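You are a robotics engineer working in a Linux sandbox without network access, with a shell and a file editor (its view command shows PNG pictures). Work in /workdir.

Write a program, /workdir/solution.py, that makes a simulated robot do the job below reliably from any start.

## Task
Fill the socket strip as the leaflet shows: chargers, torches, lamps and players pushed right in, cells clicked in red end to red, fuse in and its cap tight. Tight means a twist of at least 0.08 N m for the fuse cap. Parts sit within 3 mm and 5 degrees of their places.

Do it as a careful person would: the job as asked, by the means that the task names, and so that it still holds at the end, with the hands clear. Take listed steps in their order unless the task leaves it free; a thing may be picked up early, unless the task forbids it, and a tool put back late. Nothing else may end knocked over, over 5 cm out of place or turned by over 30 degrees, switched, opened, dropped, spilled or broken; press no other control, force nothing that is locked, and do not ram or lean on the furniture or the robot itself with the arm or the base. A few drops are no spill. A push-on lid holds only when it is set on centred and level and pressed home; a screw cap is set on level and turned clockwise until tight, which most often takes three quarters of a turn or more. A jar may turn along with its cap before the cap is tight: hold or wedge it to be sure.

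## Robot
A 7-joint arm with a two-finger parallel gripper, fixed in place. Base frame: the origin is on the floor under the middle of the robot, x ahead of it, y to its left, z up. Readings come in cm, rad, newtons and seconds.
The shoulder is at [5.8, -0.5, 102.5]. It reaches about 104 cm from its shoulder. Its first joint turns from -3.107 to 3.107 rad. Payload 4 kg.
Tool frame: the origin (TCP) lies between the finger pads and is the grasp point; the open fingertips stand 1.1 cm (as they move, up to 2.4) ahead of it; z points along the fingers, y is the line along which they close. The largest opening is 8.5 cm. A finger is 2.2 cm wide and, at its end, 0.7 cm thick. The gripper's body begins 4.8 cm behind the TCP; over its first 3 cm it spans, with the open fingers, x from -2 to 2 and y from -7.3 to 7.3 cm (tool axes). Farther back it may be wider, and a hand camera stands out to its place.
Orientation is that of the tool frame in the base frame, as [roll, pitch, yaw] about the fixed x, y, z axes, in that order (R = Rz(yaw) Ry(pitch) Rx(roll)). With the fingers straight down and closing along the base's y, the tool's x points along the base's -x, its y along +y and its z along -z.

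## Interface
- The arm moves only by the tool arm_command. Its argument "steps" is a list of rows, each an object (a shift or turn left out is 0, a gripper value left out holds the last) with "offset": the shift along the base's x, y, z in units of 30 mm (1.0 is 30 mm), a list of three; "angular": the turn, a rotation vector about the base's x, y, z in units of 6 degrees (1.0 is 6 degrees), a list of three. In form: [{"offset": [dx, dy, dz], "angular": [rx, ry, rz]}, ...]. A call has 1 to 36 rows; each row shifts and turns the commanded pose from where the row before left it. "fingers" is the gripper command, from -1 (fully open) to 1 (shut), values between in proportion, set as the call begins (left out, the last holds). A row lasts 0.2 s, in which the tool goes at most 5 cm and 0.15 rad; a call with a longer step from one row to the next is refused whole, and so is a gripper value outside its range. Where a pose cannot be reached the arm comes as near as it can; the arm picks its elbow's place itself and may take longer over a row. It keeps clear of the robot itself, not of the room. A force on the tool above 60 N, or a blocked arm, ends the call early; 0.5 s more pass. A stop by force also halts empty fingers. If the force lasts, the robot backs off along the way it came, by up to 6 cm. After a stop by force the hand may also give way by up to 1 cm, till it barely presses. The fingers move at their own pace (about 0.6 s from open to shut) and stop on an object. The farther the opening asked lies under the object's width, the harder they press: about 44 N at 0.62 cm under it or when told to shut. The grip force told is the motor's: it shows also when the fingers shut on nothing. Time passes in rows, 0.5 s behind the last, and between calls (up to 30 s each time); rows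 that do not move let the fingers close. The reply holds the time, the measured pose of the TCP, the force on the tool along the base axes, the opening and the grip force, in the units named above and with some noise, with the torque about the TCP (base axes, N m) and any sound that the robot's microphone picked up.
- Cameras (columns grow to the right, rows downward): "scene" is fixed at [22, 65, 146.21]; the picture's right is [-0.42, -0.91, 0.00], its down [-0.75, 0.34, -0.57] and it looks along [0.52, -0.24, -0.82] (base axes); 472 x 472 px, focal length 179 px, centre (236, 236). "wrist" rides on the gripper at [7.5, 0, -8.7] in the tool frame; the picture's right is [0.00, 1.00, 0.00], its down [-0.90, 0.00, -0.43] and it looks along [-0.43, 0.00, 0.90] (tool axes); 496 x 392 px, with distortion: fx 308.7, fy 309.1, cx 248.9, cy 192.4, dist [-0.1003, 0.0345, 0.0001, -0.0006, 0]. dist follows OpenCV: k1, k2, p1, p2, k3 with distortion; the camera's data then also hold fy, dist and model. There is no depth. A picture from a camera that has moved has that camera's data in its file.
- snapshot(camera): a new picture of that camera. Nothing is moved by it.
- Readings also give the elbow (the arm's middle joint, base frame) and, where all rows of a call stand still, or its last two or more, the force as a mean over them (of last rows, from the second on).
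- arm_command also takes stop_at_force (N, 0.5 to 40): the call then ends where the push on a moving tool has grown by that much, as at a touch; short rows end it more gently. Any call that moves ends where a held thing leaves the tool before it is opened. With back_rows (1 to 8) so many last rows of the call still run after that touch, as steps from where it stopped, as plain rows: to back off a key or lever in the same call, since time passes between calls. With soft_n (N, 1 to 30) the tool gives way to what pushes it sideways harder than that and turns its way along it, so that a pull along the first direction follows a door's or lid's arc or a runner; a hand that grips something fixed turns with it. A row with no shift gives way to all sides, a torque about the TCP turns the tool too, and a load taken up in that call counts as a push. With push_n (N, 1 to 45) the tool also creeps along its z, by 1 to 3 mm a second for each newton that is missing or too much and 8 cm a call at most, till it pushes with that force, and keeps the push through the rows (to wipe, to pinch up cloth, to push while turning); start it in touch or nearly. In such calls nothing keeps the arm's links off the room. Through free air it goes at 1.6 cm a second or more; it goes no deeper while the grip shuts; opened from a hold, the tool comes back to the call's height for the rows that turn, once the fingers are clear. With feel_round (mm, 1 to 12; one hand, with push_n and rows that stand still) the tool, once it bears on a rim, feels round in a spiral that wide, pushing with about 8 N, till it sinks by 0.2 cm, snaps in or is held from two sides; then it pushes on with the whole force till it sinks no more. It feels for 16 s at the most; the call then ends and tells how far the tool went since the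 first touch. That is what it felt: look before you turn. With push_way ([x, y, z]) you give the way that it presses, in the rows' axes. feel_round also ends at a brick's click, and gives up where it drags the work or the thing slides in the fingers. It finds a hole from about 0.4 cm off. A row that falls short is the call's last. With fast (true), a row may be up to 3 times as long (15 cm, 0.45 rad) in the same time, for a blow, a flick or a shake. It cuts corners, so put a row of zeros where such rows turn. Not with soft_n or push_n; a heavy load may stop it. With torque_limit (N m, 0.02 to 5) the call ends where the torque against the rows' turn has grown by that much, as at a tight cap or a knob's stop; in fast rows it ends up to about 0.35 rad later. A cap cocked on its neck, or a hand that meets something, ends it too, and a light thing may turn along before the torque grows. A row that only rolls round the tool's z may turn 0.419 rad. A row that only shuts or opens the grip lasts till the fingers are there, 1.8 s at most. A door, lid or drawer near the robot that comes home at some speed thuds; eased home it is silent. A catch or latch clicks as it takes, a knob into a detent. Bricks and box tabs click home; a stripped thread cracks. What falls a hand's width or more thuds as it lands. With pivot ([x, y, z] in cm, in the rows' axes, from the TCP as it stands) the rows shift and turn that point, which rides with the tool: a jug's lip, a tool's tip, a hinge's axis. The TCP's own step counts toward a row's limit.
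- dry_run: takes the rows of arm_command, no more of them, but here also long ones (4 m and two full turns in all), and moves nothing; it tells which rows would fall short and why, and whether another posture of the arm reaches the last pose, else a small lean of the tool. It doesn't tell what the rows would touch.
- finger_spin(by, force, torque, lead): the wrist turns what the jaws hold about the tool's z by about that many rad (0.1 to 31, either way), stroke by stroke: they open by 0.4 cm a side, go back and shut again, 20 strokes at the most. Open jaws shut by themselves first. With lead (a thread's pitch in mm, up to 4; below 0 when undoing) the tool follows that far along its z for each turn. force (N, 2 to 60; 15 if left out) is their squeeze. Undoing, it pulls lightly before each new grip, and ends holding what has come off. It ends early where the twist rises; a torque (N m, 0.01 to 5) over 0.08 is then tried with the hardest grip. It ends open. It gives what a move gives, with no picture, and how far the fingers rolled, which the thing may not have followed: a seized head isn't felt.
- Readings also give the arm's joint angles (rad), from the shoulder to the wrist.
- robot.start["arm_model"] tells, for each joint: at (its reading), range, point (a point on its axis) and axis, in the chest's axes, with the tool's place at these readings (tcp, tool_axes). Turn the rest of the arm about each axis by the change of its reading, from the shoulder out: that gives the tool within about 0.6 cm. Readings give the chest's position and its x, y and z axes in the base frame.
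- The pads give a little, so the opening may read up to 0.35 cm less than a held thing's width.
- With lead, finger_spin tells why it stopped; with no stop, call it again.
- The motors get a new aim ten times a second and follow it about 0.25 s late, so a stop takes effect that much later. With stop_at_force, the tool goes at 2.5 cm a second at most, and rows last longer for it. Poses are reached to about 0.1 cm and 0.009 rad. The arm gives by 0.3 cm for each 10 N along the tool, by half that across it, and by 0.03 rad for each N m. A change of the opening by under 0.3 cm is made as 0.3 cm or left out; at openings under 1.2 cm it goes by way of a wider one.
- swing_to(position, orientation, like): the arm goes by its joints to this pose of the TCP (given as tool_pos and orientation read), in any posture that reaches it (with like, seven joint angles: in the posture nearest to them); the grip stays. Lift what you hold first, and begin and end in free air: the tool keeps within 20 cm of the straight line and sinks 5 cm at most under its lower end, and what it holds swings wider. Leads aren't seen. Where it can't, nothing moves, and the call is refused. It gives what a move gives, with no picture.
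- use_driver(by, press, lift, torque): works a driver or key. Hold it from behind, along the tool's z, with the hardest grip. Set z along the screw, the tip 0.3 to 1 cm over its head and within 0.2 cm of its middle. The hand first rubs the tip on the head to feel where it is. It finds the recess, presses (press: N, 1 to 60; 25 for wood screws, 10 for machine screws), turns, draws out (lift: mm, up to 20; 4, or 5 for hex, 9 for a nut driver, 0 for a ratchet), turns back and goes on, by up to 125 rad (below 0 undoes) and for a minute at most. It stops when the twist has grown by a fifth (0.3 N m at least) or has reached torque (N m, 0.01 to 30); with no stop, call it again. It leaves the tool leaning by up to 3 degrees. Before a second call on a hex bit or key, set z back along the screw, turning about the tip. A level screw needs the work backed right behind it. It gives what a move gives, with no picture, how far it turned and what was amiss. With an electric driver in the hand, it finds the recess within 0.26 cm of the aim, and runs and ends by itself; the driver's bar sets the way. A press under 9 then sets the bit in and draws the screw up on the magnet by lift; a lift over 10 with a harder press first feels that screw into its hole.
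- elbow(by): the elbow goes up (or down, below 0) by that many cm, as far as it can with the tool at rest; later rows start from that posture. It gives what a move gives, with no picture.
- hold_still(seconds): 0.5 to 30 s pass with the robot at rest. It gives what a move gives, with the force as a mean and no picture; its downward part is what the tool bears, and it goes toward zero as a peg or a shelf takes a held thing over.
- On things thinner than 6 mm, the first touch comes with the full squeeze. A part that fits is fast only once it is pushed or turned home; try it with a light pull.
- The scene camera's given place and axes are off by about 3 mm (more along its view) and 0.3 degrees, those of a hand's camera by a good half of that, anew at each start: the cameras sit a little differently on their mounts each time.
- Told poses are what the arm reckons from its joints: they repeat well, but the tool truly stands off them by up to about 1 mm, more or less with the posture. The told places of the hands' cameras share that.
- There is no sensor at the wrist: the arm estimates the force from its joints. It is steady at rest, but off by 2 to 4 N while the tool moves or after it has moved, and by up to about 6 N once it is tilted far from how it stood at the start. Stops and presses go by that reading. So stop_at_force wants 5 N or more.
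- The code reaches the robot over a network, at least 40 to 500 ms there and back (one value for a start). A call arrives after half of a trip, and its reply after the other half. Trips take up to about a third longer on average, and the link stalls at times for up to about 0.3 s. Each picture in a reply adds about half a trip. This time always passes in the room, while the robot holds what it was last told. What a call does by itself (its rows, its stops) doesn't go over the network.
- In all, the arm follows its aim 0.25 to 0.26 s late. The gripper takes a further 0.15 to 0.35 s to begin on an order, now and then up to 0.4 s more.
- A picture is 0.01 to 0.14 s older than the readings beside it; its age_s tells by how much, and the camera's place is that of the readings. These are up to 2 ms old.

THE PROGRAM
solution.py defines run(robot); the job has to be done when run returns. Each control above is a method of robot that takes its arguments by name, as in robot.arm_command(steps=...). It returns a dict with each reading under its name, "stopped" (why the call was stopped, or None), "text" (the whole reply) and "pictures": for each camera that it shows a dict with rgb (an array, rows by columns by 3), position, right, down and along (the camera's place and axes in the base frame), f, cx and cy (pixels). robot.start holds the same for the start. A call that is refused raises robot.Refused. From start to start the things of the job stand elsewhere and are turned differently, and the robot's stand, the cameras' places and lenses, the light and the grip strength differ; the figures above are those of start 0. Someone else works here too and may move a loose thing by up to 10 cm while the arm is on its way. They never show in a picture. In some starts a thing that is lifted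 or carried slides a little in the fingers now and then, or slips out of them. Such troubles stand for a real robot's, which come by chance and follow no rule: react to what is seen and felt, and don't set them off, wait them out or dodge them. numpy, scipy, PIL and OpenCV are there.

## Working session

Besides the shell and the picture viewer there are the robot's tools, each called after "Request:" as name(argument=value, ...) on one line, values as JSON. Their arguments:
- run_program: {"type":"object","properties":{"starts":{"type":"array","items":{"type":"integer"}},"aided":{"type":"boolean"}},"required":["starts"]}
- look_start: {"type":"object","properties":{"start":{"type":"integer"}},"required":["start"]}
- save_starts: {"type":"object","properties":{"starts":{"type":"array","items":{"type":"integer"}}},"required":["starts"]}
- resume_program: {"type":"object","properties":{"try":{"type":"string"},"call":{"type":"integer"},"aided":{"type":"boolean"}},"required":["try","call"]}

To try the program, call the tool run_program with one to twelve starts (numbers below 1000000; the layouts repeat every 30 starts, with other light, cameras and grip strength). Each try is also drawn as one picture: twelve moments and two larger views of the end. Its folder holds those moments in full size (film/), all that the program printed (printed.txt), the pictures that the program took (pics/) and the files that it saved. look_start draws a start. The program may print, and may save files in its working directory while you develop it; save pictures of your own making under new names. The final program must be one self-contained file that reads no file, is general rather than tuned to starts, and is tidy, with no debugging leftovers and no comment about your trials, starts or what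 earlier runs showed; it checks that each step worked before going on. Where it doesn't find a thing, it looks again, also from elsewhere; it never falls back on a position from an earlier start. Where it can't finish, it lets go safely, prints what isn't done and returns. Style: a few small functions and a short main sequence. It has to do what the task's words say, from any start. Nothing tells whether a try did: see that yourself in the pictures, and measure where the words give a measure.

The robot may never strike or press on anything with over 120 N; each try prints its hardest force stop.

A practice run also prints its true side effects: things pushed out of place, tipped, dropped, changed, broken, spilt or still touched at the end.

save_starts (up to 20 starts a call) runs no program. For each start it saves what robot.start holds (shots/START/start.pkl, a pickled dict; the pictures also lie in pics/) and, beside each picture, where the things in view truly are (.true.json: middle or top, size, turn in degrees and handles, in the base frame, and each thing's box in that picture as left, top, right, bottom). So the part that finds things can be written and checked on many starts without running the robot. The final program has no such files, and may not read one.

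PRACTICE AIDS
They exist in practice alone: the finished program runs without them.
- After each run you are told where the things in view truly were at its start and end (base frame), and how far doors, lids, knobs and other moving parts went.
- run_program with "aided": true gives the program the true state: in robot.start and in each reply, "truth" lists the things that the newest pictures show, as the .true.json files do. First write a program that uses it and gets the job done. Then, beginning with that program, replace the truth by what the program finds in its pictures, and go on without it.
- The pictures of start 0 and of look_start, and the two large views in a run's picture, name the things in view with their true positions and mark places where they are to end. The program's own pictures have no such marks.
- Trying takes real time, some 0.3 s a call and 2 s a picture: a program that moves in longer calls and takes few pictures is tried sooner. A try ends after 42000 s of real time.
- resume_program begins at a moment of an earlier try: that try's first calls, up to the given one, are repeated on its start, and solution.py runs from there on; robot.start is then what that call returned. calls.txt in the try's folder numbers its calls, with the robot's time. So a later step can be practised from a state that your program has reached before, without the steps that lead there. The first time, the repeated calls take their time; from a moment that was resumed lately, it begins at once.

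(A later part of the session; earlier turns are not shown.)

View /workdir/runs/046_start170/film.png

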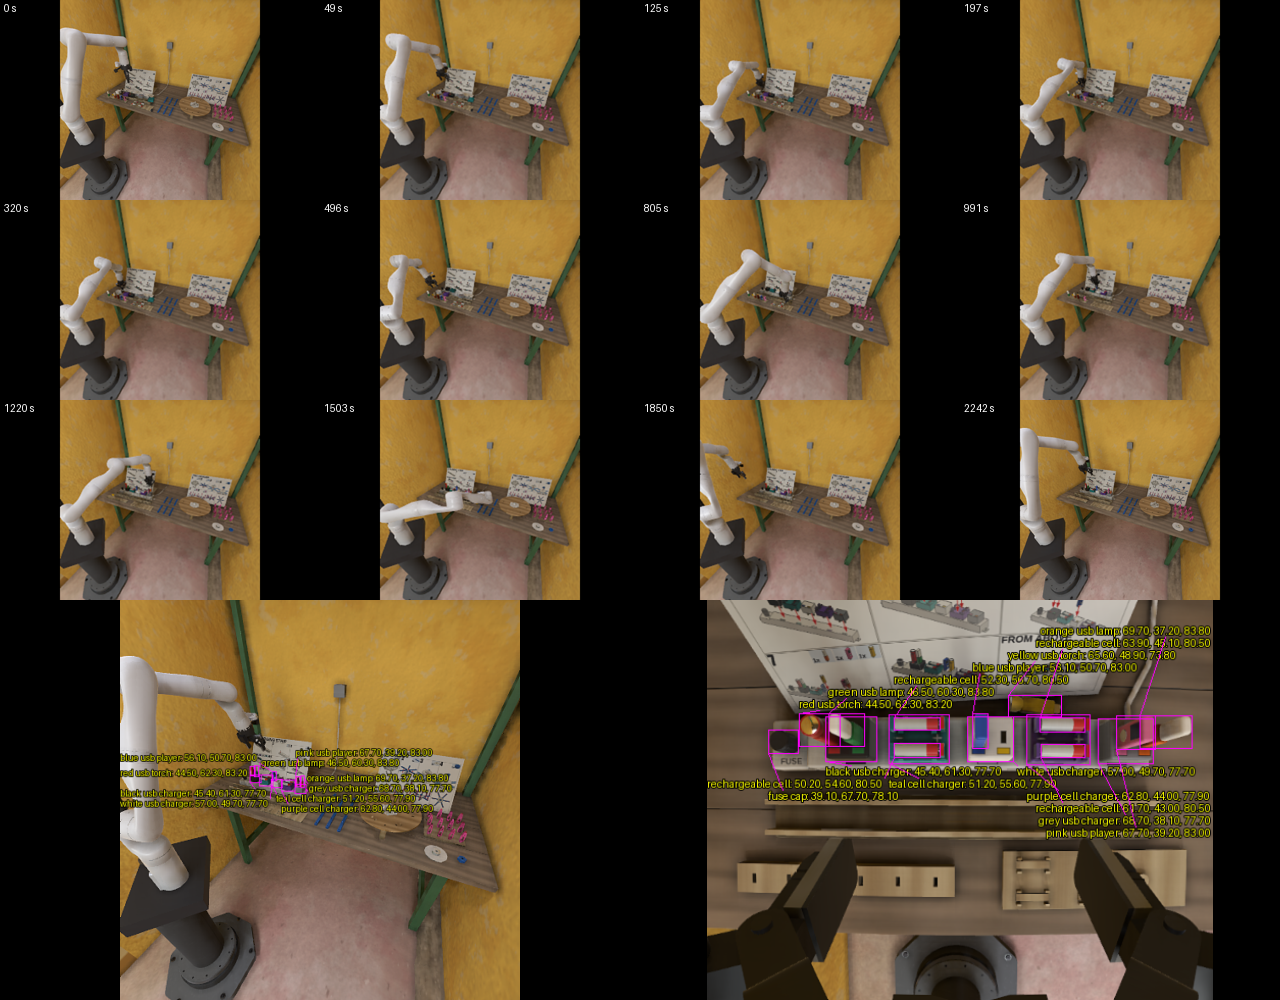

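```bash
cd /workdir && wc -l src/*.py && cat src/f_work.py
```

```text
  196 src/a_geometry.py
  117 src/b_things.py
   87 src/bb_kinds.py
  373 src/c_vision.py
   84 src/cb_bench.py
  200 src/d_arm.py
  242 src/e_plan.py
  511 src/f_work.py
 1810 total


# ---------------------------------------------------------------- the work

STILL_THERE, GLIMPSED, FOUND = 0.3, 0.4, 0.5  # how well pictures have to agree
NEARLY_IN, TALLEST, FIRM, TIGHT, PATIENCE = 1.4, 9, 30, 0.28, 14
BEFORE_LAMP = {"green": "red torch", "orange": "pink player"}  # a tall lamp would be in the way of its neighbour


class Part:
    """A part of the job. Its goals are pairs of a pose and the part that has to be in first, if any. Its home is where
    it was first seen, its place the goal that it has been put into; it is fast there once it has been heard to
    click, screwed tight or, if it is the fuse, felt to be in."""

    def __init__(self, name, kind, goals):
        self.name, self.kind, self.goals = name, KINDS[kind], goals
        self.pose, self.home, self.place, self.false_leads = None, None, None, []
        self.fast, self.done, self.moves, self.setbacks = False, False, 0, 0

    @property
    def middle(self):
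        return apply(self.pose, self.kind.shape.middle)

    def distance(self, point):
        return np.inf if self.pose is None else np.linalg.norm(self.middle - point)

    def search_area(self):
        """The height map but for the false leads and, if the part is as blue as they are, the neighbour's things."""
        leads = [np.hypot(MAP_X - x, MAP_Y - y) > 2 for x, y, _ in self.false_leads]
        return np.all([(MAP_X < NEIGHBOURS_X - 1) | (self.kind.colour != "blue"), *leads], axis=0)

    def blocks(self, points):
        """Whether the part lies at or over any of the points, or nearly."""
        heights = padded(pile(np.zeros(MAP_SIZE, np.float32), self.kind.shape, self.pose), 0.8)
        return (points[:, 2] < heights[map_cells(points)]).any()

    def toppled(self):
        return self.pose is None or angle(self.pose[:3, 2], Z) > 12


class Workcell:
    """The arm, its camera and the parts on the bench."""

    def __init__(self, robot, parts):
        self.robot, self.arm, self.parts, self.rng = robot, Arm(robot), parts, np.random.default_rng(0)
        self.camera_shift = pose((self.arm.told() @ CAMERA)[:3, 3] - robot.start["pictures"]["wrist"]["position"])
        self.mount, self.white, self.unknown_height, self.leaflet_y = np.eye(4), None, TALLEST, LEAFLET_Y
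        self.held = self.in_hand = self.held_width = self.sag = None

    # ---- moving and looking

    def ground(self, *without):
        heights = FURNITURE.copy()
        for part in self.parts:
            if part.pose is not None and part is not self.held and part not in without:
                pile(heights, part.kind.shape, part.pose)
        return heights

    def obstacles(self, *without):
        sheet = 2 * (MAP_Y - self.leaflet_y)
        return np.max([self.ground(*without), NEIGHBOURS, sheet], axis=0).clip(self.unknown_height)

    def carried_points(self):
        """Points on the hand and on the held part; a part that has touched down early may hang that much lower."""
        if not self.held:
            return HAND
        part = apply(self.in_hand, self.held.kind.shape.surface(0.7))
        return np.float32(np.vstack([*hand_points(self.held_width), part, part + self.sag]))

    def steer(self, goal):
        """Leads the hand through free air; tells whether its joints let it get there."""
        there = self.arm.travel(route(self.arm, goal, self.carried_points(), self.obstacles()))
        if self.arm.reply["stopped"] and not self.arm.out_of_reach:
            raise Setback(f"the arm was stopped on its way ({self.arm.reply['stopped']})")
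        return there

    def travel(self, goal):
        """Takes the hand to the goal; if need be the arm changes its posture high over the bench."""
        if not self.steer(goal):
            first, second = (pose([np.clip(p[0, 3], -12, 12), -5, 30], p[:3, :3]) for p in (self.arm.aim, goal))
            self.steer(first)
            if not (self.arm.swing(second) and self.steer(goal)):
                raise Setback("the arm cannot get there")

    def look(self):
        view = View(self.robot.snapshot(camera="wrist")["pictures"]["wrist"])
        view.told = self.camera_shift @ view.told
        view.pose, view.tool = (inverse(self.arm.bench) @ view.told @ end for end in (self.mount, inverse(CAMERA)))
        hand = [apply(view.tool, points) for _, points in (*fingers(round(self.arm.width, 1)).solids, *PALM.solids)]
        view = view.without(hand, 9 if self.white is None else 4)
        view.balance(strip_white(view) if self.white is None else self.white)
        return view

    def look_at(self, points, distance, wanted, other=None, without=()):
        self.travel(vantage(self.arm, points, distance, wanted, self.obstacles(), self.ground(*without), other))
        return self.look()

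    # ---- finding things

    def find_bench(self):
        """Looks down from high up where the scene camera suggests, and then to both sides, till the strip is found."""
        guess, _ = likely_bench(View(self.robot.start["pictures"]["scene"]), self.rng)
        bearing = np.degrees(np.arctan2(-guess[0, 3], guess[1, 3]))
        for aside in (0, -30, 30, -60, 60, -90, 90):
            self.arm.bench = spun(Z, bearing + aside) @ pose([0, 60, TABLE_HEIGHT])
            with suppress(Setback):
                for height in (46, 38):
                    self.arm.swing(pose([0, -3, height]) @ spun(X, 180) @ inverse(CAMERA))
                    view = self.look()
                    view.pose = view.told
                    self.arm.bench, likeness = likely_bench(view, self.rng)
                    if likeness < 0.3:
                        raise Setback("the strip is not in view")
                return self.calibrate([self.look()])
        raise Setback("the socket strip was not found")

    def calibrate(self, views):
        """Looks at the strip from several sides, to learn where it is and how the camera sits on the hand."""
        for x, yaw, pitch in ((-14, 90, 25), (-10, 170, -10), (8, 90, -10), (4, 10, -10)):
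            views.append(self.look_at(np.array([[x, STRIP_Y, STRIP_TOP]]), 24, spun(Z, yaw) @ spun(Y, -pitch) @ DOWN))
        bench, mount, fit = calibrated(views, self.arm.bench, np.eye(4))
        if fit < GLIMPSED:
            raise Setback("the strip does not look as it should")
        self.arm.bench, self.mount, self.white = bench, mount, np.median([strip_white(view) for view in views], axis=0)

    def survey(self):
        """Looks along the bench for the parts that are not in yet; if one is missing, also behind the strip."""
        self.unknown_height, views = TALLEST, []
        wanted = [part for part in self.parts if part.place is None or part.pose is None]
        for y, enough in ((-8, FOUND), (13, GLIMPSED)):
            views += [self.look_at(np.array([[x, y, 0]]), 37, spun(Z, 90) @ spun(Y, -pitch) @ DOWN)
                      for x, pitch in zip(np.linspace(-30, 33, 8), (30, 10) * 4)]
            self.leaflet_y = leaflet_foot(views[8:]) if y > STRIP_Y else self.leaflet_y
            for part in sorted(wanted, key=lambda part: (part.pose is None, -part.kind.shape.radius)):
                self.find(part, views, enough)
            wanted = [part for part in wanted if part.pose is None or part.false_leads]
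            if not wanted:
                break
        self.unknown_height = 0

    def find(self, part, views, enough):
        """Sets the part's pose from the views, if they agree with it well enough; gives how well they do."""
        ground, middle = self.ground(part), part.kind.shape.middle
        others = [other for other in self.parts if other is not part and other.pose is not None]
        alike = [apply(other.pose, points) for other in others for colour, points in other.kind.shape.solids
                 if other.kind is part.kind or other.fast and colour == part.kind.colour]
        views = [view.without(alike, 1) for view in views]
        seats = [(TRUST_SEATED, at) for at in part.kind.seats
                 if ground[map_cells(apply(at, middle))] < apply(at, middle)[2]]
        seats += [] if part.place is None else [(TRUST_PLACED, seating(part.kind, part.place, views, ground))]
        spots = coloured_spots(part.kind, views, ground, part.search_area() & (MAP_Y < self.leaflet_y + 0.5))
        score, at = locate(part.kind, spots, seats, part.pose, part.search_area(), views, ground, self.rng)
        part.pose = part.kind.levelled(at) if score > enough else None
        part.home = part.pose if part.home is None else part.home
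        return score

    def in_view(self, part):
        """Whether a new picture shows the part where it is thought to be."""
        return agreement(part.kind.shape, part.pose[None], [self.look()], 0.2, self.ground(part))[0] > STILL_THERE

    def examine(self, part):
        """Takes two close looks at the part and gives them; if it is not where it was, searches the bench for it.
        A loose part that shows only faintly is believed once it has shown so from several sides."""
        for attempt in range(5):
            if part.pose is None or self.unknown_height:
                self.survey()
            if part.pose is None:
                part.false_leads = []
                continue
            points, before, views = apply(part.pose, part.kind.shape.skin[0][::8]), part.middle, []
            yaw = self.rng.uniform(20, 160) if attempt or part.setbacks else np.clip(heading(self.arm.aim), 30, 150)
            for roll in (20, -20):
                wanted = spun(Z, yaw) @ DOWN @ spun(X, roll)
                views.append(self.look_at(points, 19, wanted, views[0] if views else None, [part]))
            score = self.find(part, views, GLIMPSED if part.place is None else FOUND)
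            if part.distance(before) < 2 and score > FOUND - 0.04 * attempt:
                part.false_leads = [] if score > FOUND else part.false_leads + [before]
                return views
            part.false_leads += [before] * (part.pose is None)
        part.moves += PATIENCE // 3
        raise Setback("it was not found")

    # ---- handling things

    def pick(self, part, tool, in_hand, width):
        self.travel(hover(tool, way_out(tool), HAND, self.obstacles()))
        if not self.in_view(part):
            raise Setback("it has been moved")
        self.arm.grip(part.kind.passage(part.pose, width) + 2 * GAP)
        if not (self.arm.lower(tool, 1.0) or self.arm.lower(tool, 1.0) or self.short_of(tool) < 0.25):
            raise Setback("the fingers met something on their way down")
        self.arm.grip(0)
        if not -0.5 < self.arm.width - width < 0.3:
            raise Setback(f"the fingers closed to {self.arm.width} cm, not {width} cm")
        off = (inverse(tool) @ self.arm.tool)[:3, 3] * [1, 0, 1]
        self.held, self.in_hand, self.held_width, self.sag = part, pose(-off) @ in_hand, width, 0
        self.lift()
        if self.see_hold() > 1.1:
            raise Setback("it has slid too far to be carried")

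    def lift(self):
        self.check_hold()
        self.arm.move(hover(self.arm.aim, Z, self.carried_points(), self.obstacles()), 0.8)
        self.check_hold()

    def check_hold(self):
        if self.held and (self.arm.width < max(self.held_width - 0.9, 0.2) or self.arm.lost_hold):
            self.held.pose, self.held = None, None
        if not self.held:
            raise Setback("it slipped out of the fingers")

    def let_go(self, play):
        """Opens the fingers by so much, draws them off, and opens them wide."""
        width = self.arm.width
        if self.held:
            self.held.pose = self.arm.tool @ self.in_hand
            width = self.held.kind.passage(self.held.pose, width)
        self.arm.grip(width + play)
        self.held = None
        self.arm.move(hover(self.arm.aim, way_out(self.arm.aim), HAND, self.obstacles()), 1.0)
        self.arm.grip(OPEN)

    def see_hold(self):
        """Looks how far the part has slid down between the fingers; only a clear picture is believed."""
        view, slides = self.look(), np.arange(-0.2, max(2.1, self.held.kind.shape.radius), 0.1)
        poses = pose(-np.outer(slides, way_out(view.tool))) @ view.tool @ self.in_hand
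        scores = agreement(self.held.kind.shape, poses, [view], 0.1)
        if scores.max() < 1.25 * scores[slides < 0.25].max():
            return 0
        self.in_hand = inverse(view.tool) @ poses[scores.argmax()]
        return slides[scores.argmax()]

    def carry(self, place, final):
        """Brings the held part over the place; gives the tool's pose with the part there."""
        planner = Planner(self.arm, self.held.kind, self.obstacles(), bold=True)
        for _ in range(3):
            tools, costs = planner.holds(place, inverse(self.in_hand)[None], [self.held_width], final)
            if costs.min() == np.inf:
                raise Setback("it cannot be put there as it is held")
            tool = tools[(costs + swing_angle(tools, self.arm.aim) / 120).argmin(), 0]
            self.travel(hover(tool, Z, self.carried_points(), planner.heights))
            self.check_hold()
            if not self.see_hold():
                return tool
        raise Setback("it keeps sliding in the fingers")

    def short_of(self, tool):
        return self.arm.tool[2, 3] - tool[2, 3]

    def put(self, place, final):
        """Lowers the held part into its place; at its goal it is clicked in or screwed on."""
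        kind, tool = self.held.kind, self.carry(place, final)
        self.arm.heard = ""
        self.arm.lower(tool, 2.8)
        self.check_hold()
        self.sag = -tool[2, :3] * self.short_of(tool)
        if final and kind is KINDS["cap"]:
            self.screw_on(tool)
        elif final and kind.push:
            self.click_in(tool, kind)
        elif final or kind.is_seat(place):
            self.ease_in(tool, kind)
        self.check_hold()
        if final:
            self.held.place, self.held.fast = place, self.arm.clicked or kind is KINDS["cap"]
        self.let_go(0.45 if final and kind.push else 0.9)

    def click_in(self, tool, kind):
        """Pushes the part in. A plug that is in its hole but takes more than the pads can hold is left standing.
        Only the mouth of a USB port is too shallow to be sure of feeling it."""
        if self.short_of(tool) > kind.entry and not self.arm.clicked:
            found = self.arm.seek(tool)
            self.check_hold()
            if not (found or self.arm.clicked or kind.colour not in CHARGER_ORDER):
                raise Setback("its pins did not find their holes")
        if self.arm.press(FIRM):
            return
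        if self.short_of(tool) > kind.entry or kind.push <= FIRM:
            raise Setback("it did not click in")
        self.arm.press(kind.push, tool[2, 3] - 0.1)

    def ease_in(self, tool, kind):
        """Gets a part that fits loosely so far into its hole that it drops the rest of the way."""
        if self.short_of(tool) > kind.entry and kind is KINDS["fuse"]:
            self.arm.feel_round()
        elif self.short_of(tool) > kind.entry and self.arm.seek(tool):
            self.arm.press(12)
        if self.short_of(tool) > kind.entry:
            raise Setback("it did not go down into its place")

    def screw_on(self, tool):
        """Sets the cap on its thread and turns it clockwise, stroke by stroke, till three strokes running end at the
        torque. The open hand comes back from beyond a stroke's start, so that the wrist's friction is not taken for
        a twist."""
        self.arm.feel_round()
        if self.short_of(tool) > self.held.kind.entry:
            raise Setback("it did not go onto its thread")
        start, turned, stops = pose(self.arm.tool[:3, 3] - 0.05 * Z, tool[:3, :3]), 0.0, 0
        axis = pose(apply(start @ self.in_hand, np.zeros(3)))

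        def stroke(first, last):
            steps = np.linspace(first, last, int(abs(last - first) / 5) + 2)[1:]
            return pose(np.outer(turned + steps, -Z * PITCH / 360)) @ axis @ spun(Z, -steps) @ inverse(axis) @ start

        self.arm.move(start, 0.2)
        while turned < 6 * 360:
            self.arm.follow(stroke(0, 15 * STROKE), torque_limit=TIGHT + 0.04 * stops)
            stops, gone = (stops + 1) * ("torque" in str(self.arm.reply["stopped"])), swing_angle(self.arm.tool, start)
            if stops > 2 and turned < 180:
                self.arm.follow(stroke(gone, -min(turned, 45)))
                raise Setback("it jammed on its thread")
            if stops > 2 and gone < 25:
                return
            turned += gone
            self.arm.grip(self.held_width + 2 * GAP)
            self.arm.follow(np.concatenate([stroke(gone, -8), stroke(-8, 0)]))
            self.arm.grip(0)
            self.check_hold()
        raise Setback("it does not get tight")

    def press_home(self, part):
        """Feels for the part with the shut fingers. Presses it in if it is loose or stands high, and draws its top to
        where it belongs if it stands askew."""
        top, high = np.append(part.middle[:2], self.ground()[map_cells(part.middle)]), (part.pose - part.place)[2, 3]
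        tool = Planner(self.arm, part.kind, self.obstacles(part), bold=True).fingertips(top)
        self.travel(hover(tool, Z, HAND, self.obstacles()))
        self.arm.grip(0)
        self.arm.heard = ""
        if self.arm.lower(raised(tool, -1.0 - high), 2.2 + high):
            part.fast = False
        elif not part.fast or high > 0.3:
            part.fast |= self.arm.press(max(part.kind.push, TOUCH) + 4)
            part.fast |= part.kind is KINDS["fuse"] and abs(self.short_of(tool) + high) < 0.6
        if part.kind.play:
            self.arm.move(raised(self.arm.aim, -0.7), 0.2)
            self.arm.move(pose((apply(part.place @ inverse(part.pose), top) - top) * [1, 1, 0]) @ self.arm.aim, 0.2)
        self.arm.move(hover(self.arm.aim, Z, HAND, self.obstacles()), 0.5)
        self.arm.grip(OPEN)

    def confirm(self, part):
        """Checks from close by that the part sits in its place now that the hand is off it, and helps it if need be."""
        for _ in range(3):
            part.pose = part.place
            views = self.examine(part)
            if part.distance(apply(part.place, part.kind.shape.middle)) > NEARLY_IN:
                part.fast = False
                break
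            part.pose = seating(part.kind, part.place, views, self.ground(part))
            if part.fast and part.pose is part.place:
                break
            with suppress(Cramped):
                self.press_home(part)
        if not part.fast:
            part.place = None
            raise Setback("it does not sit in its place")
        part.pose, part.done = part.place, True

    # ---- the steps

    def goals(self, part):
        """The goals that are ready for the part; first those on the side that matches its side of the tray."""
        ready = [None] + [other.name for other in self.parts if other.done]
        taken = [other.place for other in self.parts if other is not part]
        free = [at for at, host in part.goals if host in ready and not any(place is at for place in taken)]
        side = 0 if part.home is None else part.home[1, 3] - SHELF_Y
        return sorted(free, key=lambda at: side * (STRIP_Y - at[1, 3]))

    def whim(self, part):
        """Draws extra costs for the planner, larger with each setback, so that a retry may differ."""
        return lambda count: 2 * part.setbacks * self.rng.random(count)

    def take(self, part, goal, final):
        """Picks the part up so that it can go to the goal or to a place on the way; gives that place."""
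        planner = Planner(self.arm, part.kind, self.obstacles(part))
        grasp, place = planner.first_move(part.pose, goal, final, self.whim(part))
        self.pick(part, *grasp)
        return place

    def put_any(self, places, final):
        """Tries the places in turn; tells whether the held part is in one of them."""
        part = self.held
        for place in places:
            try:
                self.put(place, final)
                return True
            except Setback as setback:
                print(f"{part.name}: {setback}")
                self.lift()
        return False

    def put_aside(self, keep_clear=0):
        planner = Planner(self.arm, self.held.kind, np.maximum(self.obstacles(), keep_clear), bold=True)
        if not self.put_any(planner.way_stations(self.arm.tool @ self.in_hand, self.in_hand, self.held_width), False):
            raise Setback("there is no room to put it down")

    def shove(self, part):
        """Slides the part along with the shut fingers."""
        start, end = Planner(self.arm, part.kind, self.obstacles(part)).shove(part.pose, self.whim(part))
        self.travel(hover(start, Z, HAND, self.obstacles()))
        self.arm.grip(0)
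        if self.arm.lower(start, 1.0) or self.short_of(start) < 0.25:
            self.arm.move(end, 0.5, stop_at_force=2 * TOUCH)
            back = pose(unit((start - end)[:3, 3]))
            part.pose = back @ pose((self.arm.tool - start)[:3, 3]) @ part.pose
            self.arm.move(back @ self.arm.aim, 0.5)
        self.arm.move(hover(self.arm.aim, Z, HAND, self.obstacles()), 1.0)
        self.arm.grip(OPEN)

    def loose_near(self, spot, part):
        """The loose parts round the spot, other than this one; the nearest first."""
        loose = [other for other in self.parts if other.place is None and other is not part]
        return sorted((other for other in loose if other.distance(spot) < 10), key=lambda other: other.distance(spot))

    def clear_away(self, part, spot):
        """Puts the part down well away from the spot or, if it cannot be taken, slides it along."""
        self.examine(part)
        try:
            self.take(part, part.pose, False)
        except Cramped:
            return self.shove(part)
        self.put_aside(np.float32(np.hypot(MAP_X - spot[0], MAP_Y - spot[1]) < 8) * TALLEST)

    def make_room(self, part):
        """For a part that no grasp serves: moves its nearest neighbour away, if they hem it in, or else the part."""
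        near = self.loose_near(part.middle, part)
        now, alone = (Planner(self.arm, part.kind, self.obstacles(part, *gone)) for gone in ([], near))
        hemmed_in = alone.can_take(part.pose) and not now.can_take(part.pose)
        part.setbacks += 1
        self.clear_away(near[0] if hemmed_in else part, part.middle)

    def advance(self, part):
        """Takes the part to its goal or, if no one grasp serves for that, to a place on the way."""
        if part.place is not None:
            return self.confirm(part)
        self.examine(part)
        goals = self.goals(part)
        for other in self.loose_near(goals[0][:3, 3], part):
            if other.blocks(apply(goals[0], part.kind.shape.surface(0.7))):
                return self.clear_away(other, goals[0][:3, 3])
        try:
            place = self.take(part, goals[0], True)
        except Cramped:
            return self.make_room(part)
        final = np.allclose(place, goals[0])
        if not self.put_any(goals[:1] * 2 + goals[::-1] if final else [place] * 2, final):
            part.setbacks += 1
            self.put_aside()
        elif final:
            self.confirm(part)

    def recover(self):
        """Sets down whatever is still in the hand and draws the hand off. The bench has to be surveyed anew."""
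        with suppress(Setback):
            self.check_hold()
            self.arm.move(raised(self.arm.aim, -self.arm.aim[2, 3]), 0.5, stop_at_force=TOUCH)
        with suppress(Setback):
            self.let_go(0.9)
        self.unknown_height = TALLEST

    def fit(self, step):
        """Works through the parts of a step and starts a part over after a setback. Those that go farthest back come
        first, as the hand may have to lean over the places before them; next, those that stand upright."""
        while left := [part for part in step if not part.done and part.moves < PATIENCE and self.goals(part)]:
            part = min(left, key=lambda part: (-self.goals(part)[0][1, 3], part.setbacks + part.toppled()))
            part.moves += 1
            try:
                self.advance(part)
            except Setback as setback:
                print(f"{part.name}: {setback}")
                part.setbacks += 1
                self.recover()
            if sum(part.setbacks for part in self.parts) > 3 * PATIENCE:
                raise Setback("too much has gone wrong")

    def go_over(self):
        """Checks the parts that can rock once more, as the work beside them may have nudged them."""
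        parts = [part for part in self.parts if part.done and part.kind.play]
        for part in parts:
            part.done, part.moves = False, 0
        self.fit(parts)


def leaflet():
    """The parts, step by step."""
    sockets = {colour: pose([x + 0.07 * (colour in PORTS), STRIP_Y, STRIP_TOP])
               for colour, x in zip(CHARGER_ORDER, SOCKET_X)}
    ports = {colour: [(sockets[host] @ pose([x, 0, CHARGER_TOP]), BEFORE_LAMP.get(colour, f"{host} charger"))]
             for host in PORTS for colour, x in zip(PORTS[host], PORT_X)}
    bays = [(sockets[host] @ pose([-0.1, y, BAY_FLOOR + 0.72]) @ ON_X, f"{host} charger")
            for host in ("teal", "purple") for y in BAY_Y]
    gadgets = (("blue player", "red torch", "green lamp"), ("pink player", "orange lamp", "yellow torch"))
    return [[Part("fuse", "fuse", [(pose([HOLDER_X, STRIP_Y, 3.15]), None)])],
            [Part("fuse cap", "cap", [(pose([HOLDER_X, STRIP_Y, 4.0]), "fuse")])],
            [Part(f"{colour} charger", colour, [(sockets[colour], None)]) for colour in CHARGER_ORDER],
            [Part(f"cell {number}", "cell", bays) for number in (1, 2, 3, 4)],
            *([Part(name, name.split()[0], ports[name.split()[0]]) for name in names] for names in gadgets)]


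def run(robot):
    steps = leaflet()
    cell = Workcell(robot, [part for step in steps for part in step])
    try:
        cell.find_bench()
        for step in steps:
            cell.fit(step)
        cell.go_over()
        cell.travel(pose([0, 0, 32]) @ spun(Z, 90) @ spun(Y, -25) @ DOWN)
    except Setback as setback:
        print(f"Stopped: {setback}")
    missing = [part.name for part in cell.parts if not part.done]
    print(f"Not done: {', '.join(missing)}." if missing else "All parts are in.")
```

```bash
cd /workdir && cat src/c_vision.py
```

```text
# ---------------------------------------------------------------- the height map

MAP_CORNER, MAP_SIZE, MAP_STEP = np.array([-50.0, -22.0]), (1050, 540), 0.1
MAP_X, MAP_Y = np.float32(np.indices(MAP_SIZE) * MAP_STEP + MAP_CORNER[:, None, None])


def map_cells(points):
    cells = ((points[..., :2] - np.float32(MAP_CORNER)) / MAP_STEP + 0.5).astype(np.int32)
    return np.clip(cells[..., 0], 0, MAP_SIZE[0] - 1), np.clip(cells[..., 1], 0, MAP_SIZE[1] - 1)


def pile(heights, shape, at, tones=None):
    """Raises the height map to the top of the shape; notes in 'tones' how bright it is from above."""
    for (colour, corners), planes in zip(shape.solids, np.split(shape.planes @ inverse(at), shape.first[1:])):
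        i, j = map_cells(apply(at, corners))
        patch = np.s_[i.min():i.max() + 1, j.min():j.max() + 1]
        x, y = (np.float32(np.mgrid[patch]).T * MAP_STEP + MAP_CORNER).T
        top, bottom = np.full(x.shape, np.inf), np.full(x.shape, -np.inf)
        for a, b, c, d in planes:
            level = -(a * x + b * y + d) / np.copysign(max(abs(c), 1e-4), c)
            np.minimum(top, level, out=top) if not np.signbit(c) else np.maximum(bottom, level, out=bottom)
        higher = (top > bottom) & (top > heights[patch])
        heights[patch][higher] = top[higher]
        if tones is not None:
            tones[patch][higher] = COLOURS[colour][1][0]
    return heights


def padded(heights, margin):
    size = 2 * int(round(margin / MAP_STEP)) + 1
    return cv2.dilate(heights, cv2.getStructuringElement(cv2.MORPH_ELLIPSE, (size, size))) + margin


def in_sight(points, eye, heights):
    """Whether the line from each point to the eye stays over the height map."""
    line = points[..., None, :] + unit(eye - points)[..., None, :] * np.geomspace(0.3, 12, 20)[:, None]
    return (line[..., 2] + 0.1 > heights[map_cells(line)]).all(-1)


# ---------------------------------------------------------------- seeing

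# A colour has a spread, and runs from its lit to its shaded tint. A tint is (brightness, red over green,
# green over blue), in logarithms and relative to the white of the strip. Steel also mirrors any other tint.
COLOURS = {
    "white": (0.05, (0.15, -0.02, -0.04), (-0.6, 0.06, 0.15)),
    "grey": (0.05, (-0.3, -0.04, -0.08), (-1.15, 0.08, 0.22)),
    "black": (0.06, (-1.0, -0.04, -0.08), (-2.1, 0.15, 0.3)),
    "hole": (0.1, (-1.15, 0.0, 0.0), (-2.2, 0.16, 0.3)),
    "void": (0.15, (-2.4, 0.1, 0.2), (-2.8, 0.05, 0.1)),
    "steel": (0.09, (0.1, -0.06, -0.12), (-0.85, 0.15, 0.25)),
    "brass": (0.16, (-0.45, 0.2, 0.85), (-1.4, 0.3, 1.0)),
    "brown": (0.06, (-0.45, 0.2, 0.22), (-1.4, 0.3, 0.5)),
    "teal": (0.14, (-0.5, -0.6, -0.09), (-1.1, -0.65, 0.05), (-1.9, -0.8, 0.15)),
    "purple": (0.11, (-0.5, 0.18, -0.5), (-1.2, 0.3, -0.48), (-1.9, 0.48, -0.7)),
    "red": (0.12, (-0.4, 0.65, -0.08), (-0.85, 1.02, 0.1), (-1.6, 0.78, 0.3)),
    "green": (0.12, (-0.4, -0.45, 0.25), (-0.85, -0.68, 0.5), (-1.6, -0.3, 0.62)),
    "blue": (0.1, (-0.55, -0.35, -0.68), (-1.4, -0.1, -0.15)),
    "pink": (0.09, (-0.1, 0.48, -0.32), (-1.05, 0.57, 0.06)),
    "orange": (0.11, (-0.4, 0.57, 0.68), (-1.3, 0.66, 0.8)),
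    "yellow": (0.12, (-0.2, 0.13, 0.7), (-0.8, 0.21, 1.55), (-1.5, 0.28, 1.05)),
    "wood": (0.06, (-0.2, 0.08, 0.15), (-1.6, 0.16, 0.35)),
    "table": (0.05, (-0.4, 0.1, 0.08), (-1.8, 0.16, 0.2)),
    "shadow": (0.08, (-1.3, 0.2, 0.5), (-1.9, 0.32, 1.0)),
    "wall": (0.07, (-0.35, 0.2, 0.7), (-1.0, 0.25, 0.85))}
TINT_CORNER, TINT_STEP, TINT_SIZE = np.array([-2.8, -1.3, -1.1]), np.array([0.1, 0.03, 0.05]), (36, 92, 64)
DIRECTIONS = sphere(260)
SKIN_POINTS, EDGE_POINTS, BORDER = 64, 72, 24
TRUST_RESTING, TRUST_SEATED, TRUST_PLACED, TRUST_UNMOVED, TRUST_ASTRAY = 1.2, 1.3, 1.5, 1.15, 0.85


def colour_table():
    """For each colour and each tint: how sure it is that the tint is this colour and not the background."""
    tints, likeness = np.indices(TINT_SIZE).reshape(3, -1).T * TINT_STEP + TINT_CORNER, {}
    for name, (scatter, *course) in COLOURS.items():
        scale = np.array([0.25, scatter, 1.7 * scatter])
        course = np.linspace(course[:-1], course[1:], 30).reshape(-1, 3)
        likeness[name] = (1 + KDTree(course / scale).query(tints / scale)[0] ** 2 / 8) ** -5
    background = 0.03 + 0.7 * likeness["table"] + 0.4 * likeness["wood"] + 0.5 * (likeness["wall"] + likeness["shadow"])
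    return np.float32([np.maximum(own / (own + background), 0.5 * (name == "steel")) for name, own in likeness.items()])


COLOUR_TABLE = colour_table()


def colour_numbers(shape):
    return np.array([list(COLOURS).index(colour) for colour, _ in shape.solids])


class View:
    """A picture without its lens distortion. Its camera's 'pose' is in the bench frame."""

    def __init__(self, picture):
        rows, columns = picture["rgb"].shape[:2]
        fx, fy = picture["f"], picture.get("fy", picture["f"])
        lens = np.array([[fx, 0, picture["cx"]], [0, fy, picture["cy"]], [0, 0, 1]])
        self.lens = lens + np.outer([BORDER, BORDER, 0], Z)
        x, y = cv2.initUndistortRectifyMap(lens, np.array(picture.get("dist", [0] * 5), float), None, self.lens,
                                           (columns + 2 * BORDER, rows + 2 * BORDER), cv2.CV_32FC1)
        self.rgb = cv2.remap(np.float32(picture["rgb"]), x, y, cv2.INTER_CUBIC, borderMode=cv2.BORDER_REPLICATE).clip(0)
        self.free = np.uint8((x > 2) & (y > 2) & (x < columns - 3) & (y < rows - 3))
        self.free[[0, -1]] = self.free[:, [0, -1]] = 0
        axes = np.column_stack([picture["right"], picture["down"], picture["along"]])
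        self.pose = self.told = pose(picture["position"], Rotation.from_matrix(axes).as_matrix())

    def balance(self, white):
        logs = np.log(cv2.GaussianBlur(self.rgb, (0, 0), 0.6) / np.float32(white) + 0.04)
        tints = logs @ np.float32([[1 / 3, 1, 0], [1 / 3, -1, 1], [1 / 3, 0, -1]])
        cells = np.round((tints - TINT_CORNER) / TINT_STEP).astype(int)
        self.codes = np.ravel_multi_index(np.moveaxis(cells, -1, 0), TINT_SIZE, mode="clip").astype(np.int32)
        self.tints = tints * np.float32([1, 1, 0.7])
        self.roots = np.sqrt(self.rgb / np.float32(white))

    def without(self, solids, margin):
        """A copy in which what the solids hide, and a margin of pixels round it, is not free."""
        view = copy(self)
        view.free = self.free.copy()
        for solid in (apply(inverse(self.pose), points) for points in solids):
            rays = (solid / np.maximum(solid[:, 2:], 0.5)) @ self.lens.T
            rim = cv2.convexHull(np.int32(rays[:, :2].round()))
            cv2.fillConvexPoly(view.free, rim, 0)
            cv2.polylines(view.free, [rim], True, 0, 2 * margin)
        return view

    def project(self, points):
        rays = apply(np.float32(self.lens @ inverse(self.pose)[:3]), points)
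        return rays[..., :2] / np.maximum(rays[..., 2:], 1e-3)

    def pixels(self, spots):
        """Indices into the flattened picture; spots outside it fall on its rim, which is never free."""
        rows, columns = self.free.shape
        return (np.clip(spots[..., 1] + 0.5, 0, rows - 1).astype(np.int32) * columns
                + np.clip(spots[..., 0] + 0.5, 0, columns - 1).astype(np.int32))

    def shows(self, points):
        return self.free.take(self.pixels(self.project(points))) > 0


@lru_cache(maxsize=None)
def template(shape, direction):
    """What the shape shows from one of the DIRECTIONS: skin and edge points, the edges' sides, the colours, and
    which edges are on its outline."""
    eye = shape.middle + DIRECTIONS[direction] * 25
    skin, facing, skin_solid = shape.faces(eye)
    edge, _, side, edge_solid = shape.outline(eye)
    i, j = spread(facing, SKIN_POINTS)[0], spread(np.ones(len(edge)), EDGE_POINTS)[0]
    sides = np.vstack([0 * skin[i], -side[j], side[j]])
    colours = colour_numbers(shape)[np.concatenate([skin_solid[i], edge_solid[j]])]
    outermost = ~shape.hides(2 * (edge[j] + 0.1 * side[j]) - eye, eye)
    return np.float32(np.vstack([skin[i], edge[j], edge[j]])), np.float32(sides), colours, outermost


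def agreement(shape, poses, views, step=0.13, heights=None):
    """From 0 to 1 for each pose: the shape's colours are where they should be, and change across its edges."""
    sums, counts, edges = np.zeros((2, len(poses))), np.zeros((2, len(poses))), np.s_[:, SKIN_POINTS:]
    for view in views:
        eyes = np.einsum("nji,nj->ni", poses[:, :3, :3], view.pose[:3, 3] - poses[:, :3, 3]) - shape.middle
        used, which = np.unique((np.float32(eyes) @ np.float32(DIRECTIONS.T)).argmax(1), return_inverse=True)
        points, sides, colours, outermost = (np.array(column) for column in zip(*(template(shape, d) for d in used)))
        points = apply(np.float32(poses), (points + step * sides)[which])
        pixels = view.pixels(view.project(points))
        inner, outer = pixels[:, :-EDGE_POINTS], pixels[:, -EDGE_POINTS:]
        match = COLOUR_TABLE[colours[which], view.codes.take(inner)]
        tints = view.tints.reshape(-1, 3)
        contrast = tints.take(inner[edges], 0) - tints.take(outer, 0)
        contrast = np.einsum("nmk,nmk->nm", contrast, contrast)
        beyond = COLOUR_TABLE[colours[which][edges], view.codes.take(outer)] * outermost[which]
        match[edges] = (0.25 + 0.75 * match[edges]) * (1 - 0.6 * beyond ** 2) * contrast / (contrast + 0.04)
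        weight = view.free.take(inner) * (20 / np.linalg.norm(eyes, axis=1, keepdims=True))
        if heights is not None:
            weight *= in_sight(points[:, :-EDGE_POINTS], view.pose[:3, 3], heights)
        sums += np.add.reduceat(match * weight, [0, SKIN_POINTS], axis=1).T
        counts += np.add.reduceat(weight, [0, SKIN_POINTS], axis=1).T
    return np.sqrt(((sums + 2) / (counts + 10)).prod(0))


def edge_misses(shape, at, view, reach, heights):
    """The shape's edges against the nearest edges in the picture: for each point its place, the pixels
    that it should move, and the pixels that it moves by for each cm along the bench's axes."""
    eye = view.pose[:3, 3]
    points, along, side, solid = shape.outline(apply(inverse(at), eye))
    points, along, side = apply(at, points), along @ at[:3, :3].T, side @ at[:3, :3].T
    spots = view.project(points)
    across = unit(view.project(points + 0.01 * along) - spots)[:, ::-1] * [1, -1]
    gain = np.stack([((view.project(points + 0.01 * axis) - spots) * across).sum(1) * 100 for axis in (X, Y, Z)], 1)
    outward = np.sign((gain * side).sum(1, keepdims=True))
    steps = np.arange(-reach - 2, reach + 2.01, 0.25)
    lines = np.float32(spots[:, None] + (across * outward)[:, None] * steps[:, None])
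    pixels = view.pixels(lines)
    keep = view.free.take(pixels).all(1) & (True if heights is None else in_sight(points, eye, heights))
    if not keep.any():
        return np.zeros((0, 3)), np.zeros(0), np.zeros((0, 3))
    profile = cv2.remap(view.roots, lines[keep], None, cv2.INTER_CUBIC)
    slope = np.linalg.norm(profile[:, 4:] - profile[:, :-4], axis=2)
    before, here, after = slope[:, 5:-7], slope[:, 6:-6], slope[:, 7:-5]
    own = COLOUR_TABLE[colour_numbers(shape)[solid[keep], None], view.codes.take(pixels[keep])]
    polarity = 0.3 + own[:, :-16] * (1 - 0.5 * own[:, 16:])
    merit = ((here >= before) & (here >= after) & (here > 0.025)) * np.minimum(here, 0.15) * polarity
    best = np.arange(len(merit)), (merit * np.exp(-0.5 * (steps[8:-8] / reach) ** 2)).argmax(1)
    bend = np.maximum(2 * here[best] - before[best] - after[best], 1e-6)
    misses = steps[8:-8][best[1]] + 0.125 * (after[best] - before[best]) / bend
    found = merit[best] > 0
    return points[keep][found], misses[found], (gain * outward)[keep][found]


def twist_rows(points, gain, centre):
    return np.hstack([gain, np.cross(points - centre, gain)])


def robust_solve(rows, misses, scale, stiffness, drift):
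    """The change that fits most of the misses, held back by a prior from which we have already drifted."""
    change = np.zeros(rows.shape[1])
    for width in (3 * scale, 2 * scale, scale, scale, scale):
        weighted = rows.T / (1 + ((misses - rows @ change) / width) ** 2) ** 2 / (1 + scale ** 2)
        change = np.linalg.solve(weighted @ rows + stiffness, weighted @ misses - stiffness @ drift)
    return change


def leeway(shift, degrees, axes=np.eye(3)):
    """The stiffness of a prior that leaves so much play along and about the axes."""
    both = np.kron(np.eye(2), axes)
    return both @ np.diag(np.concatenate([np.ones(3) * shift, np.ones(3) * degrees * DEG]) ** -2.0) @ both.T


def refine(shape, at, views, stiffness, heights=None, reaches=(4, 3, 2, 1.5)):
    """The pose nearby at which the shape's edges lie on those in the pictures."""
    drift = np.zeros(6)
    for reach in reaches:
        points, misses, gain = map(np.concatenate, zip(*(edge_misses(shape, at, v, reach, heights) for v in views)))
        change = robust_solve(twist_rows(points, gain, apply(at, shape.middle)), misses, 0.4 * reach, stiffness, drift)
        at, drift = nudged(at, shape.middle, change), drift + change
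    return at


def distinct(shape, poses, scores, count, apart):
    """The best of the poses, no two of them with all corners nearer to each other than 'apart'."""
    probes, chosen, scores = apply(poses, shape.middle + np.diag(np.ptp(shape.corners, axis=0) / 2)), [], scores.copy()
    while len(chosen) < count and scores.max() > 0:
        chosen.append(scores.argmax())
        scores[np.linalg.norm(probes - probes[chosen[-1]], axis=2).max(1) < apart] = 0
    return poses[chosen]


def climb(shape, poses, views, play, rng, axes=np.eye(3)):
    """Moves each pose by shrinking random steps to where it agrees best with the pictures."""
    blur = min(0.35, 0.3 * np.ptp(shape.corners, axis=0).min())
    for share in np.geomspace(1, 0.2, 8):
        changes = rng.normal(size=(len(poses), 40, 6)) * play * share @ np.kron(np.eye(2), axes.T)
        changes[:, 0] = 0
        tries = nudged(poses[:, None], shape.middle, changes).reshape(-1, 4, 4)
        scores = agreement(shape, tries, views, max(0.13, blur * share ** 0.6)).reshape(len(poses), -1)
        weights = np.exp((scores - scores.max(1, keepdims=True)) / (0.3 * scores.std(1, keepdims=True) + 1e-6))
        poses = nudged(poses, shape.middle, np.einsum("nm,nmk->nk", weights / weights.sum(1, keepdims=True), changes))
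    return poses


def coloured_spots(kind, views, heights, area, count=10):
    """Places over the height map, within the area, round which all views show the colour of such a part."""
    colour, size, step = kind.colour, kind.size, min(0.7, kind.size / 2)
    grid = np.mgrid[WALL_X:50:step, TABLE_FRONT:MAP_Y[area].max():step, step + 0.1:12:1.7 * step]
    grid = np.float32(np.moveaxis(grid, 0, -1))
    total, seen = np.zeros(grid.shape[:3]), np.full(grid.shape[:3], 0.3)
    for view in views:
        match = COLOUR_TABLE[list(COLOURS).index(colour)].take(view.codes)
        blur = 0.3 * size * view.lens[0, 0] / view.pose[2, 3]
        match = cv2.GaussianBlur(match, (0, 0), blur) - 0.6 * cv2.GaussianBlur(match, (0, 0), 2.5 * blur)
        pixels = view.pixels(view.project(grid))
        total += match.take(pixels) * view.free.take(pixels)
        seen += view.free.take(pixels)
    over = grid[..., 2] - padded(heights, 0.4 * step)[map_cells(grid)]
    scores, spots = total / seen * ((over > 0) & (over < 10 * step) & area[map_cells(grid)]), []
    while len(spots) < count and scores.max() > 0.06:
        spots.append(grid[np.unravel_index(scores.argmax(), scores.shape)])
        scores[np.linalg.norm(grid[..., :2] - spots[-1][:2], axis=-1) < 1 + 0.7 * size] = 0
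    return spots


def at_rest(shape, poses, heights, ground):
    """From 0 to 1 for each pose: the shape neither floats over the ground nor is sunk in the heights."""
    points = apply(np.float32(poses), np.float32(shape.surface(shape.radius / 3)))
    cells = map_cells(points)
    floating = (points[..., 2] - ground[cells]).min(1).clip(0)
    return np.exp(-floating / 3) * (points[..., 2] > heights[cells] - 0.3).mean(1)


def settled(shape, at, heights):
    """The pose into which the shape sinks and tips under its weight."""
    ground = cv2.erode(heights, np.ones((5, 5))) - 5 * (MAP_Y < TABLE_FRONT)
    for _ in range(3):
        points = apply(at, shape.surface(min(shape.radius / 10, 0.25)))
        rises = twist_rows(points, np.tile(Z, (len(points), 1)), apply(at, shape.middle))[:, 2:5]
        gaps = points[:, 2] - ground[map_cells(points)]
        near = (gaps > -0.7) & (gaps < 2)
        change = linprog([1, 0, 0], -rises[near], gaps[near], bounds=[(-1, 2), (-0.15, 0.15), (-0.15, 0.15)]).x
        at = nudged(at, shape.middle, np.array([0, 0, *change, 0]))
    return at


def laid(shape, at, views, heights):
    """The pose nearby at which the shape both rests and has its edges on those in the pictures."""
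    level = leeway(np.array([0.3, 0.3, 0.01]), np.array([0.2, 0.2, 8]))
    for reaches in ((4, 3), (2, 1.5)):
        at = refine(shape, settled(shape, at, heights), views, level, heights, reaches)
    return at


def nearest_views(views, point):
    return sorted((v for v in views if v.shows(point)), key=lambda v: np.linalg.norm(v.pose[:3, 3] - point))[:3]


def fitted(shape, poses, views, heights):
    """Pairs of agreement and pose: the poses refined on the pictures' edges, the first two also laid to rest."""
    free = np.array([refine(shape, at, views, leeway(0.3, 8), heights) for at in poses])
    poses = np.concatenate([free, [laid(shape, at, views, heights) for at in free[:2]]])
    scores = agreement(shape, poses, views, heights=heights) * at_rest(shape, poses, heights, padded(heights, 0.5))
    return list(zip(scores * np.where(np.arange(len(poses)) < len(free), 1, TRUST_RESTING), poses))


def scattered(kind, spot, level, rng, count=2400):
    """Random poses round the spot, on the table or at the level; in a third of them the part leans on something."""
    leans = turn(rng.normal(size=(count, 3)) * [0.45, 0.45, 0] * (rng.random((count, 1)) < 1 / 3))
    turns = spun(Z, rng.uniform(0, 360, count)) @ pose(rotation=leans)
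    poses = turns @ kind.rests[rng.integers(len(kind.rests), size=count)]
    middles = spot[:2] + rng.normal(size=(count, 2)) * (0.2 + 0.15 * kind.size)
    bottoms = rng.uniform(0, 1.2, count) + rng.choice([0, 0, level], count)
    poses[:, :2, 3] += middles - apply(poses, kind.anchor)[:, :2]
    poses[:, 2, 3] += bottoms - apply(poses, kind.shape.corners)[..., 2].min(1)
    return poses


def search(kind, spots, views, heights, rng):
    """Pairs of agreement and pose: resting poses near the spots that agree with the pictures."""
    shape, seeds, ground, results = kind.shape, [], padded(heights, 0.5), []
    for spot in spots:
        near, poses = nearest_views(views, spot), scattered(kind, spot, max(ground[map_cells(spot)] - 1.2, 0), rng)
        scores = agreement(shape, poses, near, 0.35) * at_rest(shape, poses, heights, ground)
        seeds.append((scores.max(), distinct(shape, poses, scores, 10, 0.5 * shape.radius), near))
    for first, poses, near in sorted(seeds, key=lambda seed: -seed[0])[:3]:
        if len(poses) and all(first > 0.6 * score for score, _ in results):
            poses = climb(shape, poses, near, np.array([0.4, 0.4, 0.4, 0.16, 0.16, 0.2]), rng)
            poses = distinct(shape, poses, agreement(shape, poses, near, heights=heights), 4, 0.5)
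            results += fitted(shape, poses, near, heights)
    return results


def locate(kind, spots, seats, last, area, views, heights, rng):
    """The part's agreement with the pictures and its pose within the area. The seats are pairs of trust and pose.
    More is asked of a pose among the neighbour's things; of two as good, that near the last one wins."""
    def unmoved(at):
        return last is not None and np.linalg.norm(apply(at - last, shape.middle)) < 1.5

    shape, results = kind.shape, search(kind, spots, views, heights, rng)
    if last is not None and (near := nearest_views(views, apply(last, shape.middle))):
        results += fitted(shape, [last], near, heights)
    results = [(score * TRUST_ASTRAY ** (apply(at, shape.middle)[0] > NEIGHBOURS_X), at) for score, at in results]
    for trust, at in seats:
        near = nearest_views(views, apply(at, shape.middle))
        if near and agreement(shape, at[None], near, 0.3, heights)[0] > 0.3:
            at = refine(shape, at, near, leeway(0.06, 1), heights)
            results.append((trust * agreement(shape, at[None], near, heights=heights)[0], at))
    results = [(score, at) for score, at in results if area[map_cells(apply(at, shape.middle))]]
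    return max(results, key=lambda result: result[0] * TRUST_UNMOVED ** unmoved(result[1]), default=(0, None))


def seating(kind, goal, views, heights):
    """The pose of a part at its goal: the goal itself, unless the pictures plainly show it standing high or askew."""
    tilts = range(-kind.play, kind.play + 1, 2)
    lifts, about_x, about_y = np.array(list(product((0, 0.12, 0.35, 0.7), tilts, tilts))).T
    poses = pose(goal[:3, 3] + np.outer(lifts, Z)) @ spun(X, about_x) @ spun(Y, about_y) @ pose(rotation=goal[:3, :3])
    scores = agreement(kind.shape, poses, views, heights=heights)
    amiss = (lifts > 0.3) | (np.hypot(about_x, about_y) > 3)
    return poses[scores.argmax()] if scores.max() > 1.03 * scores[~amiss].max() else goal
```

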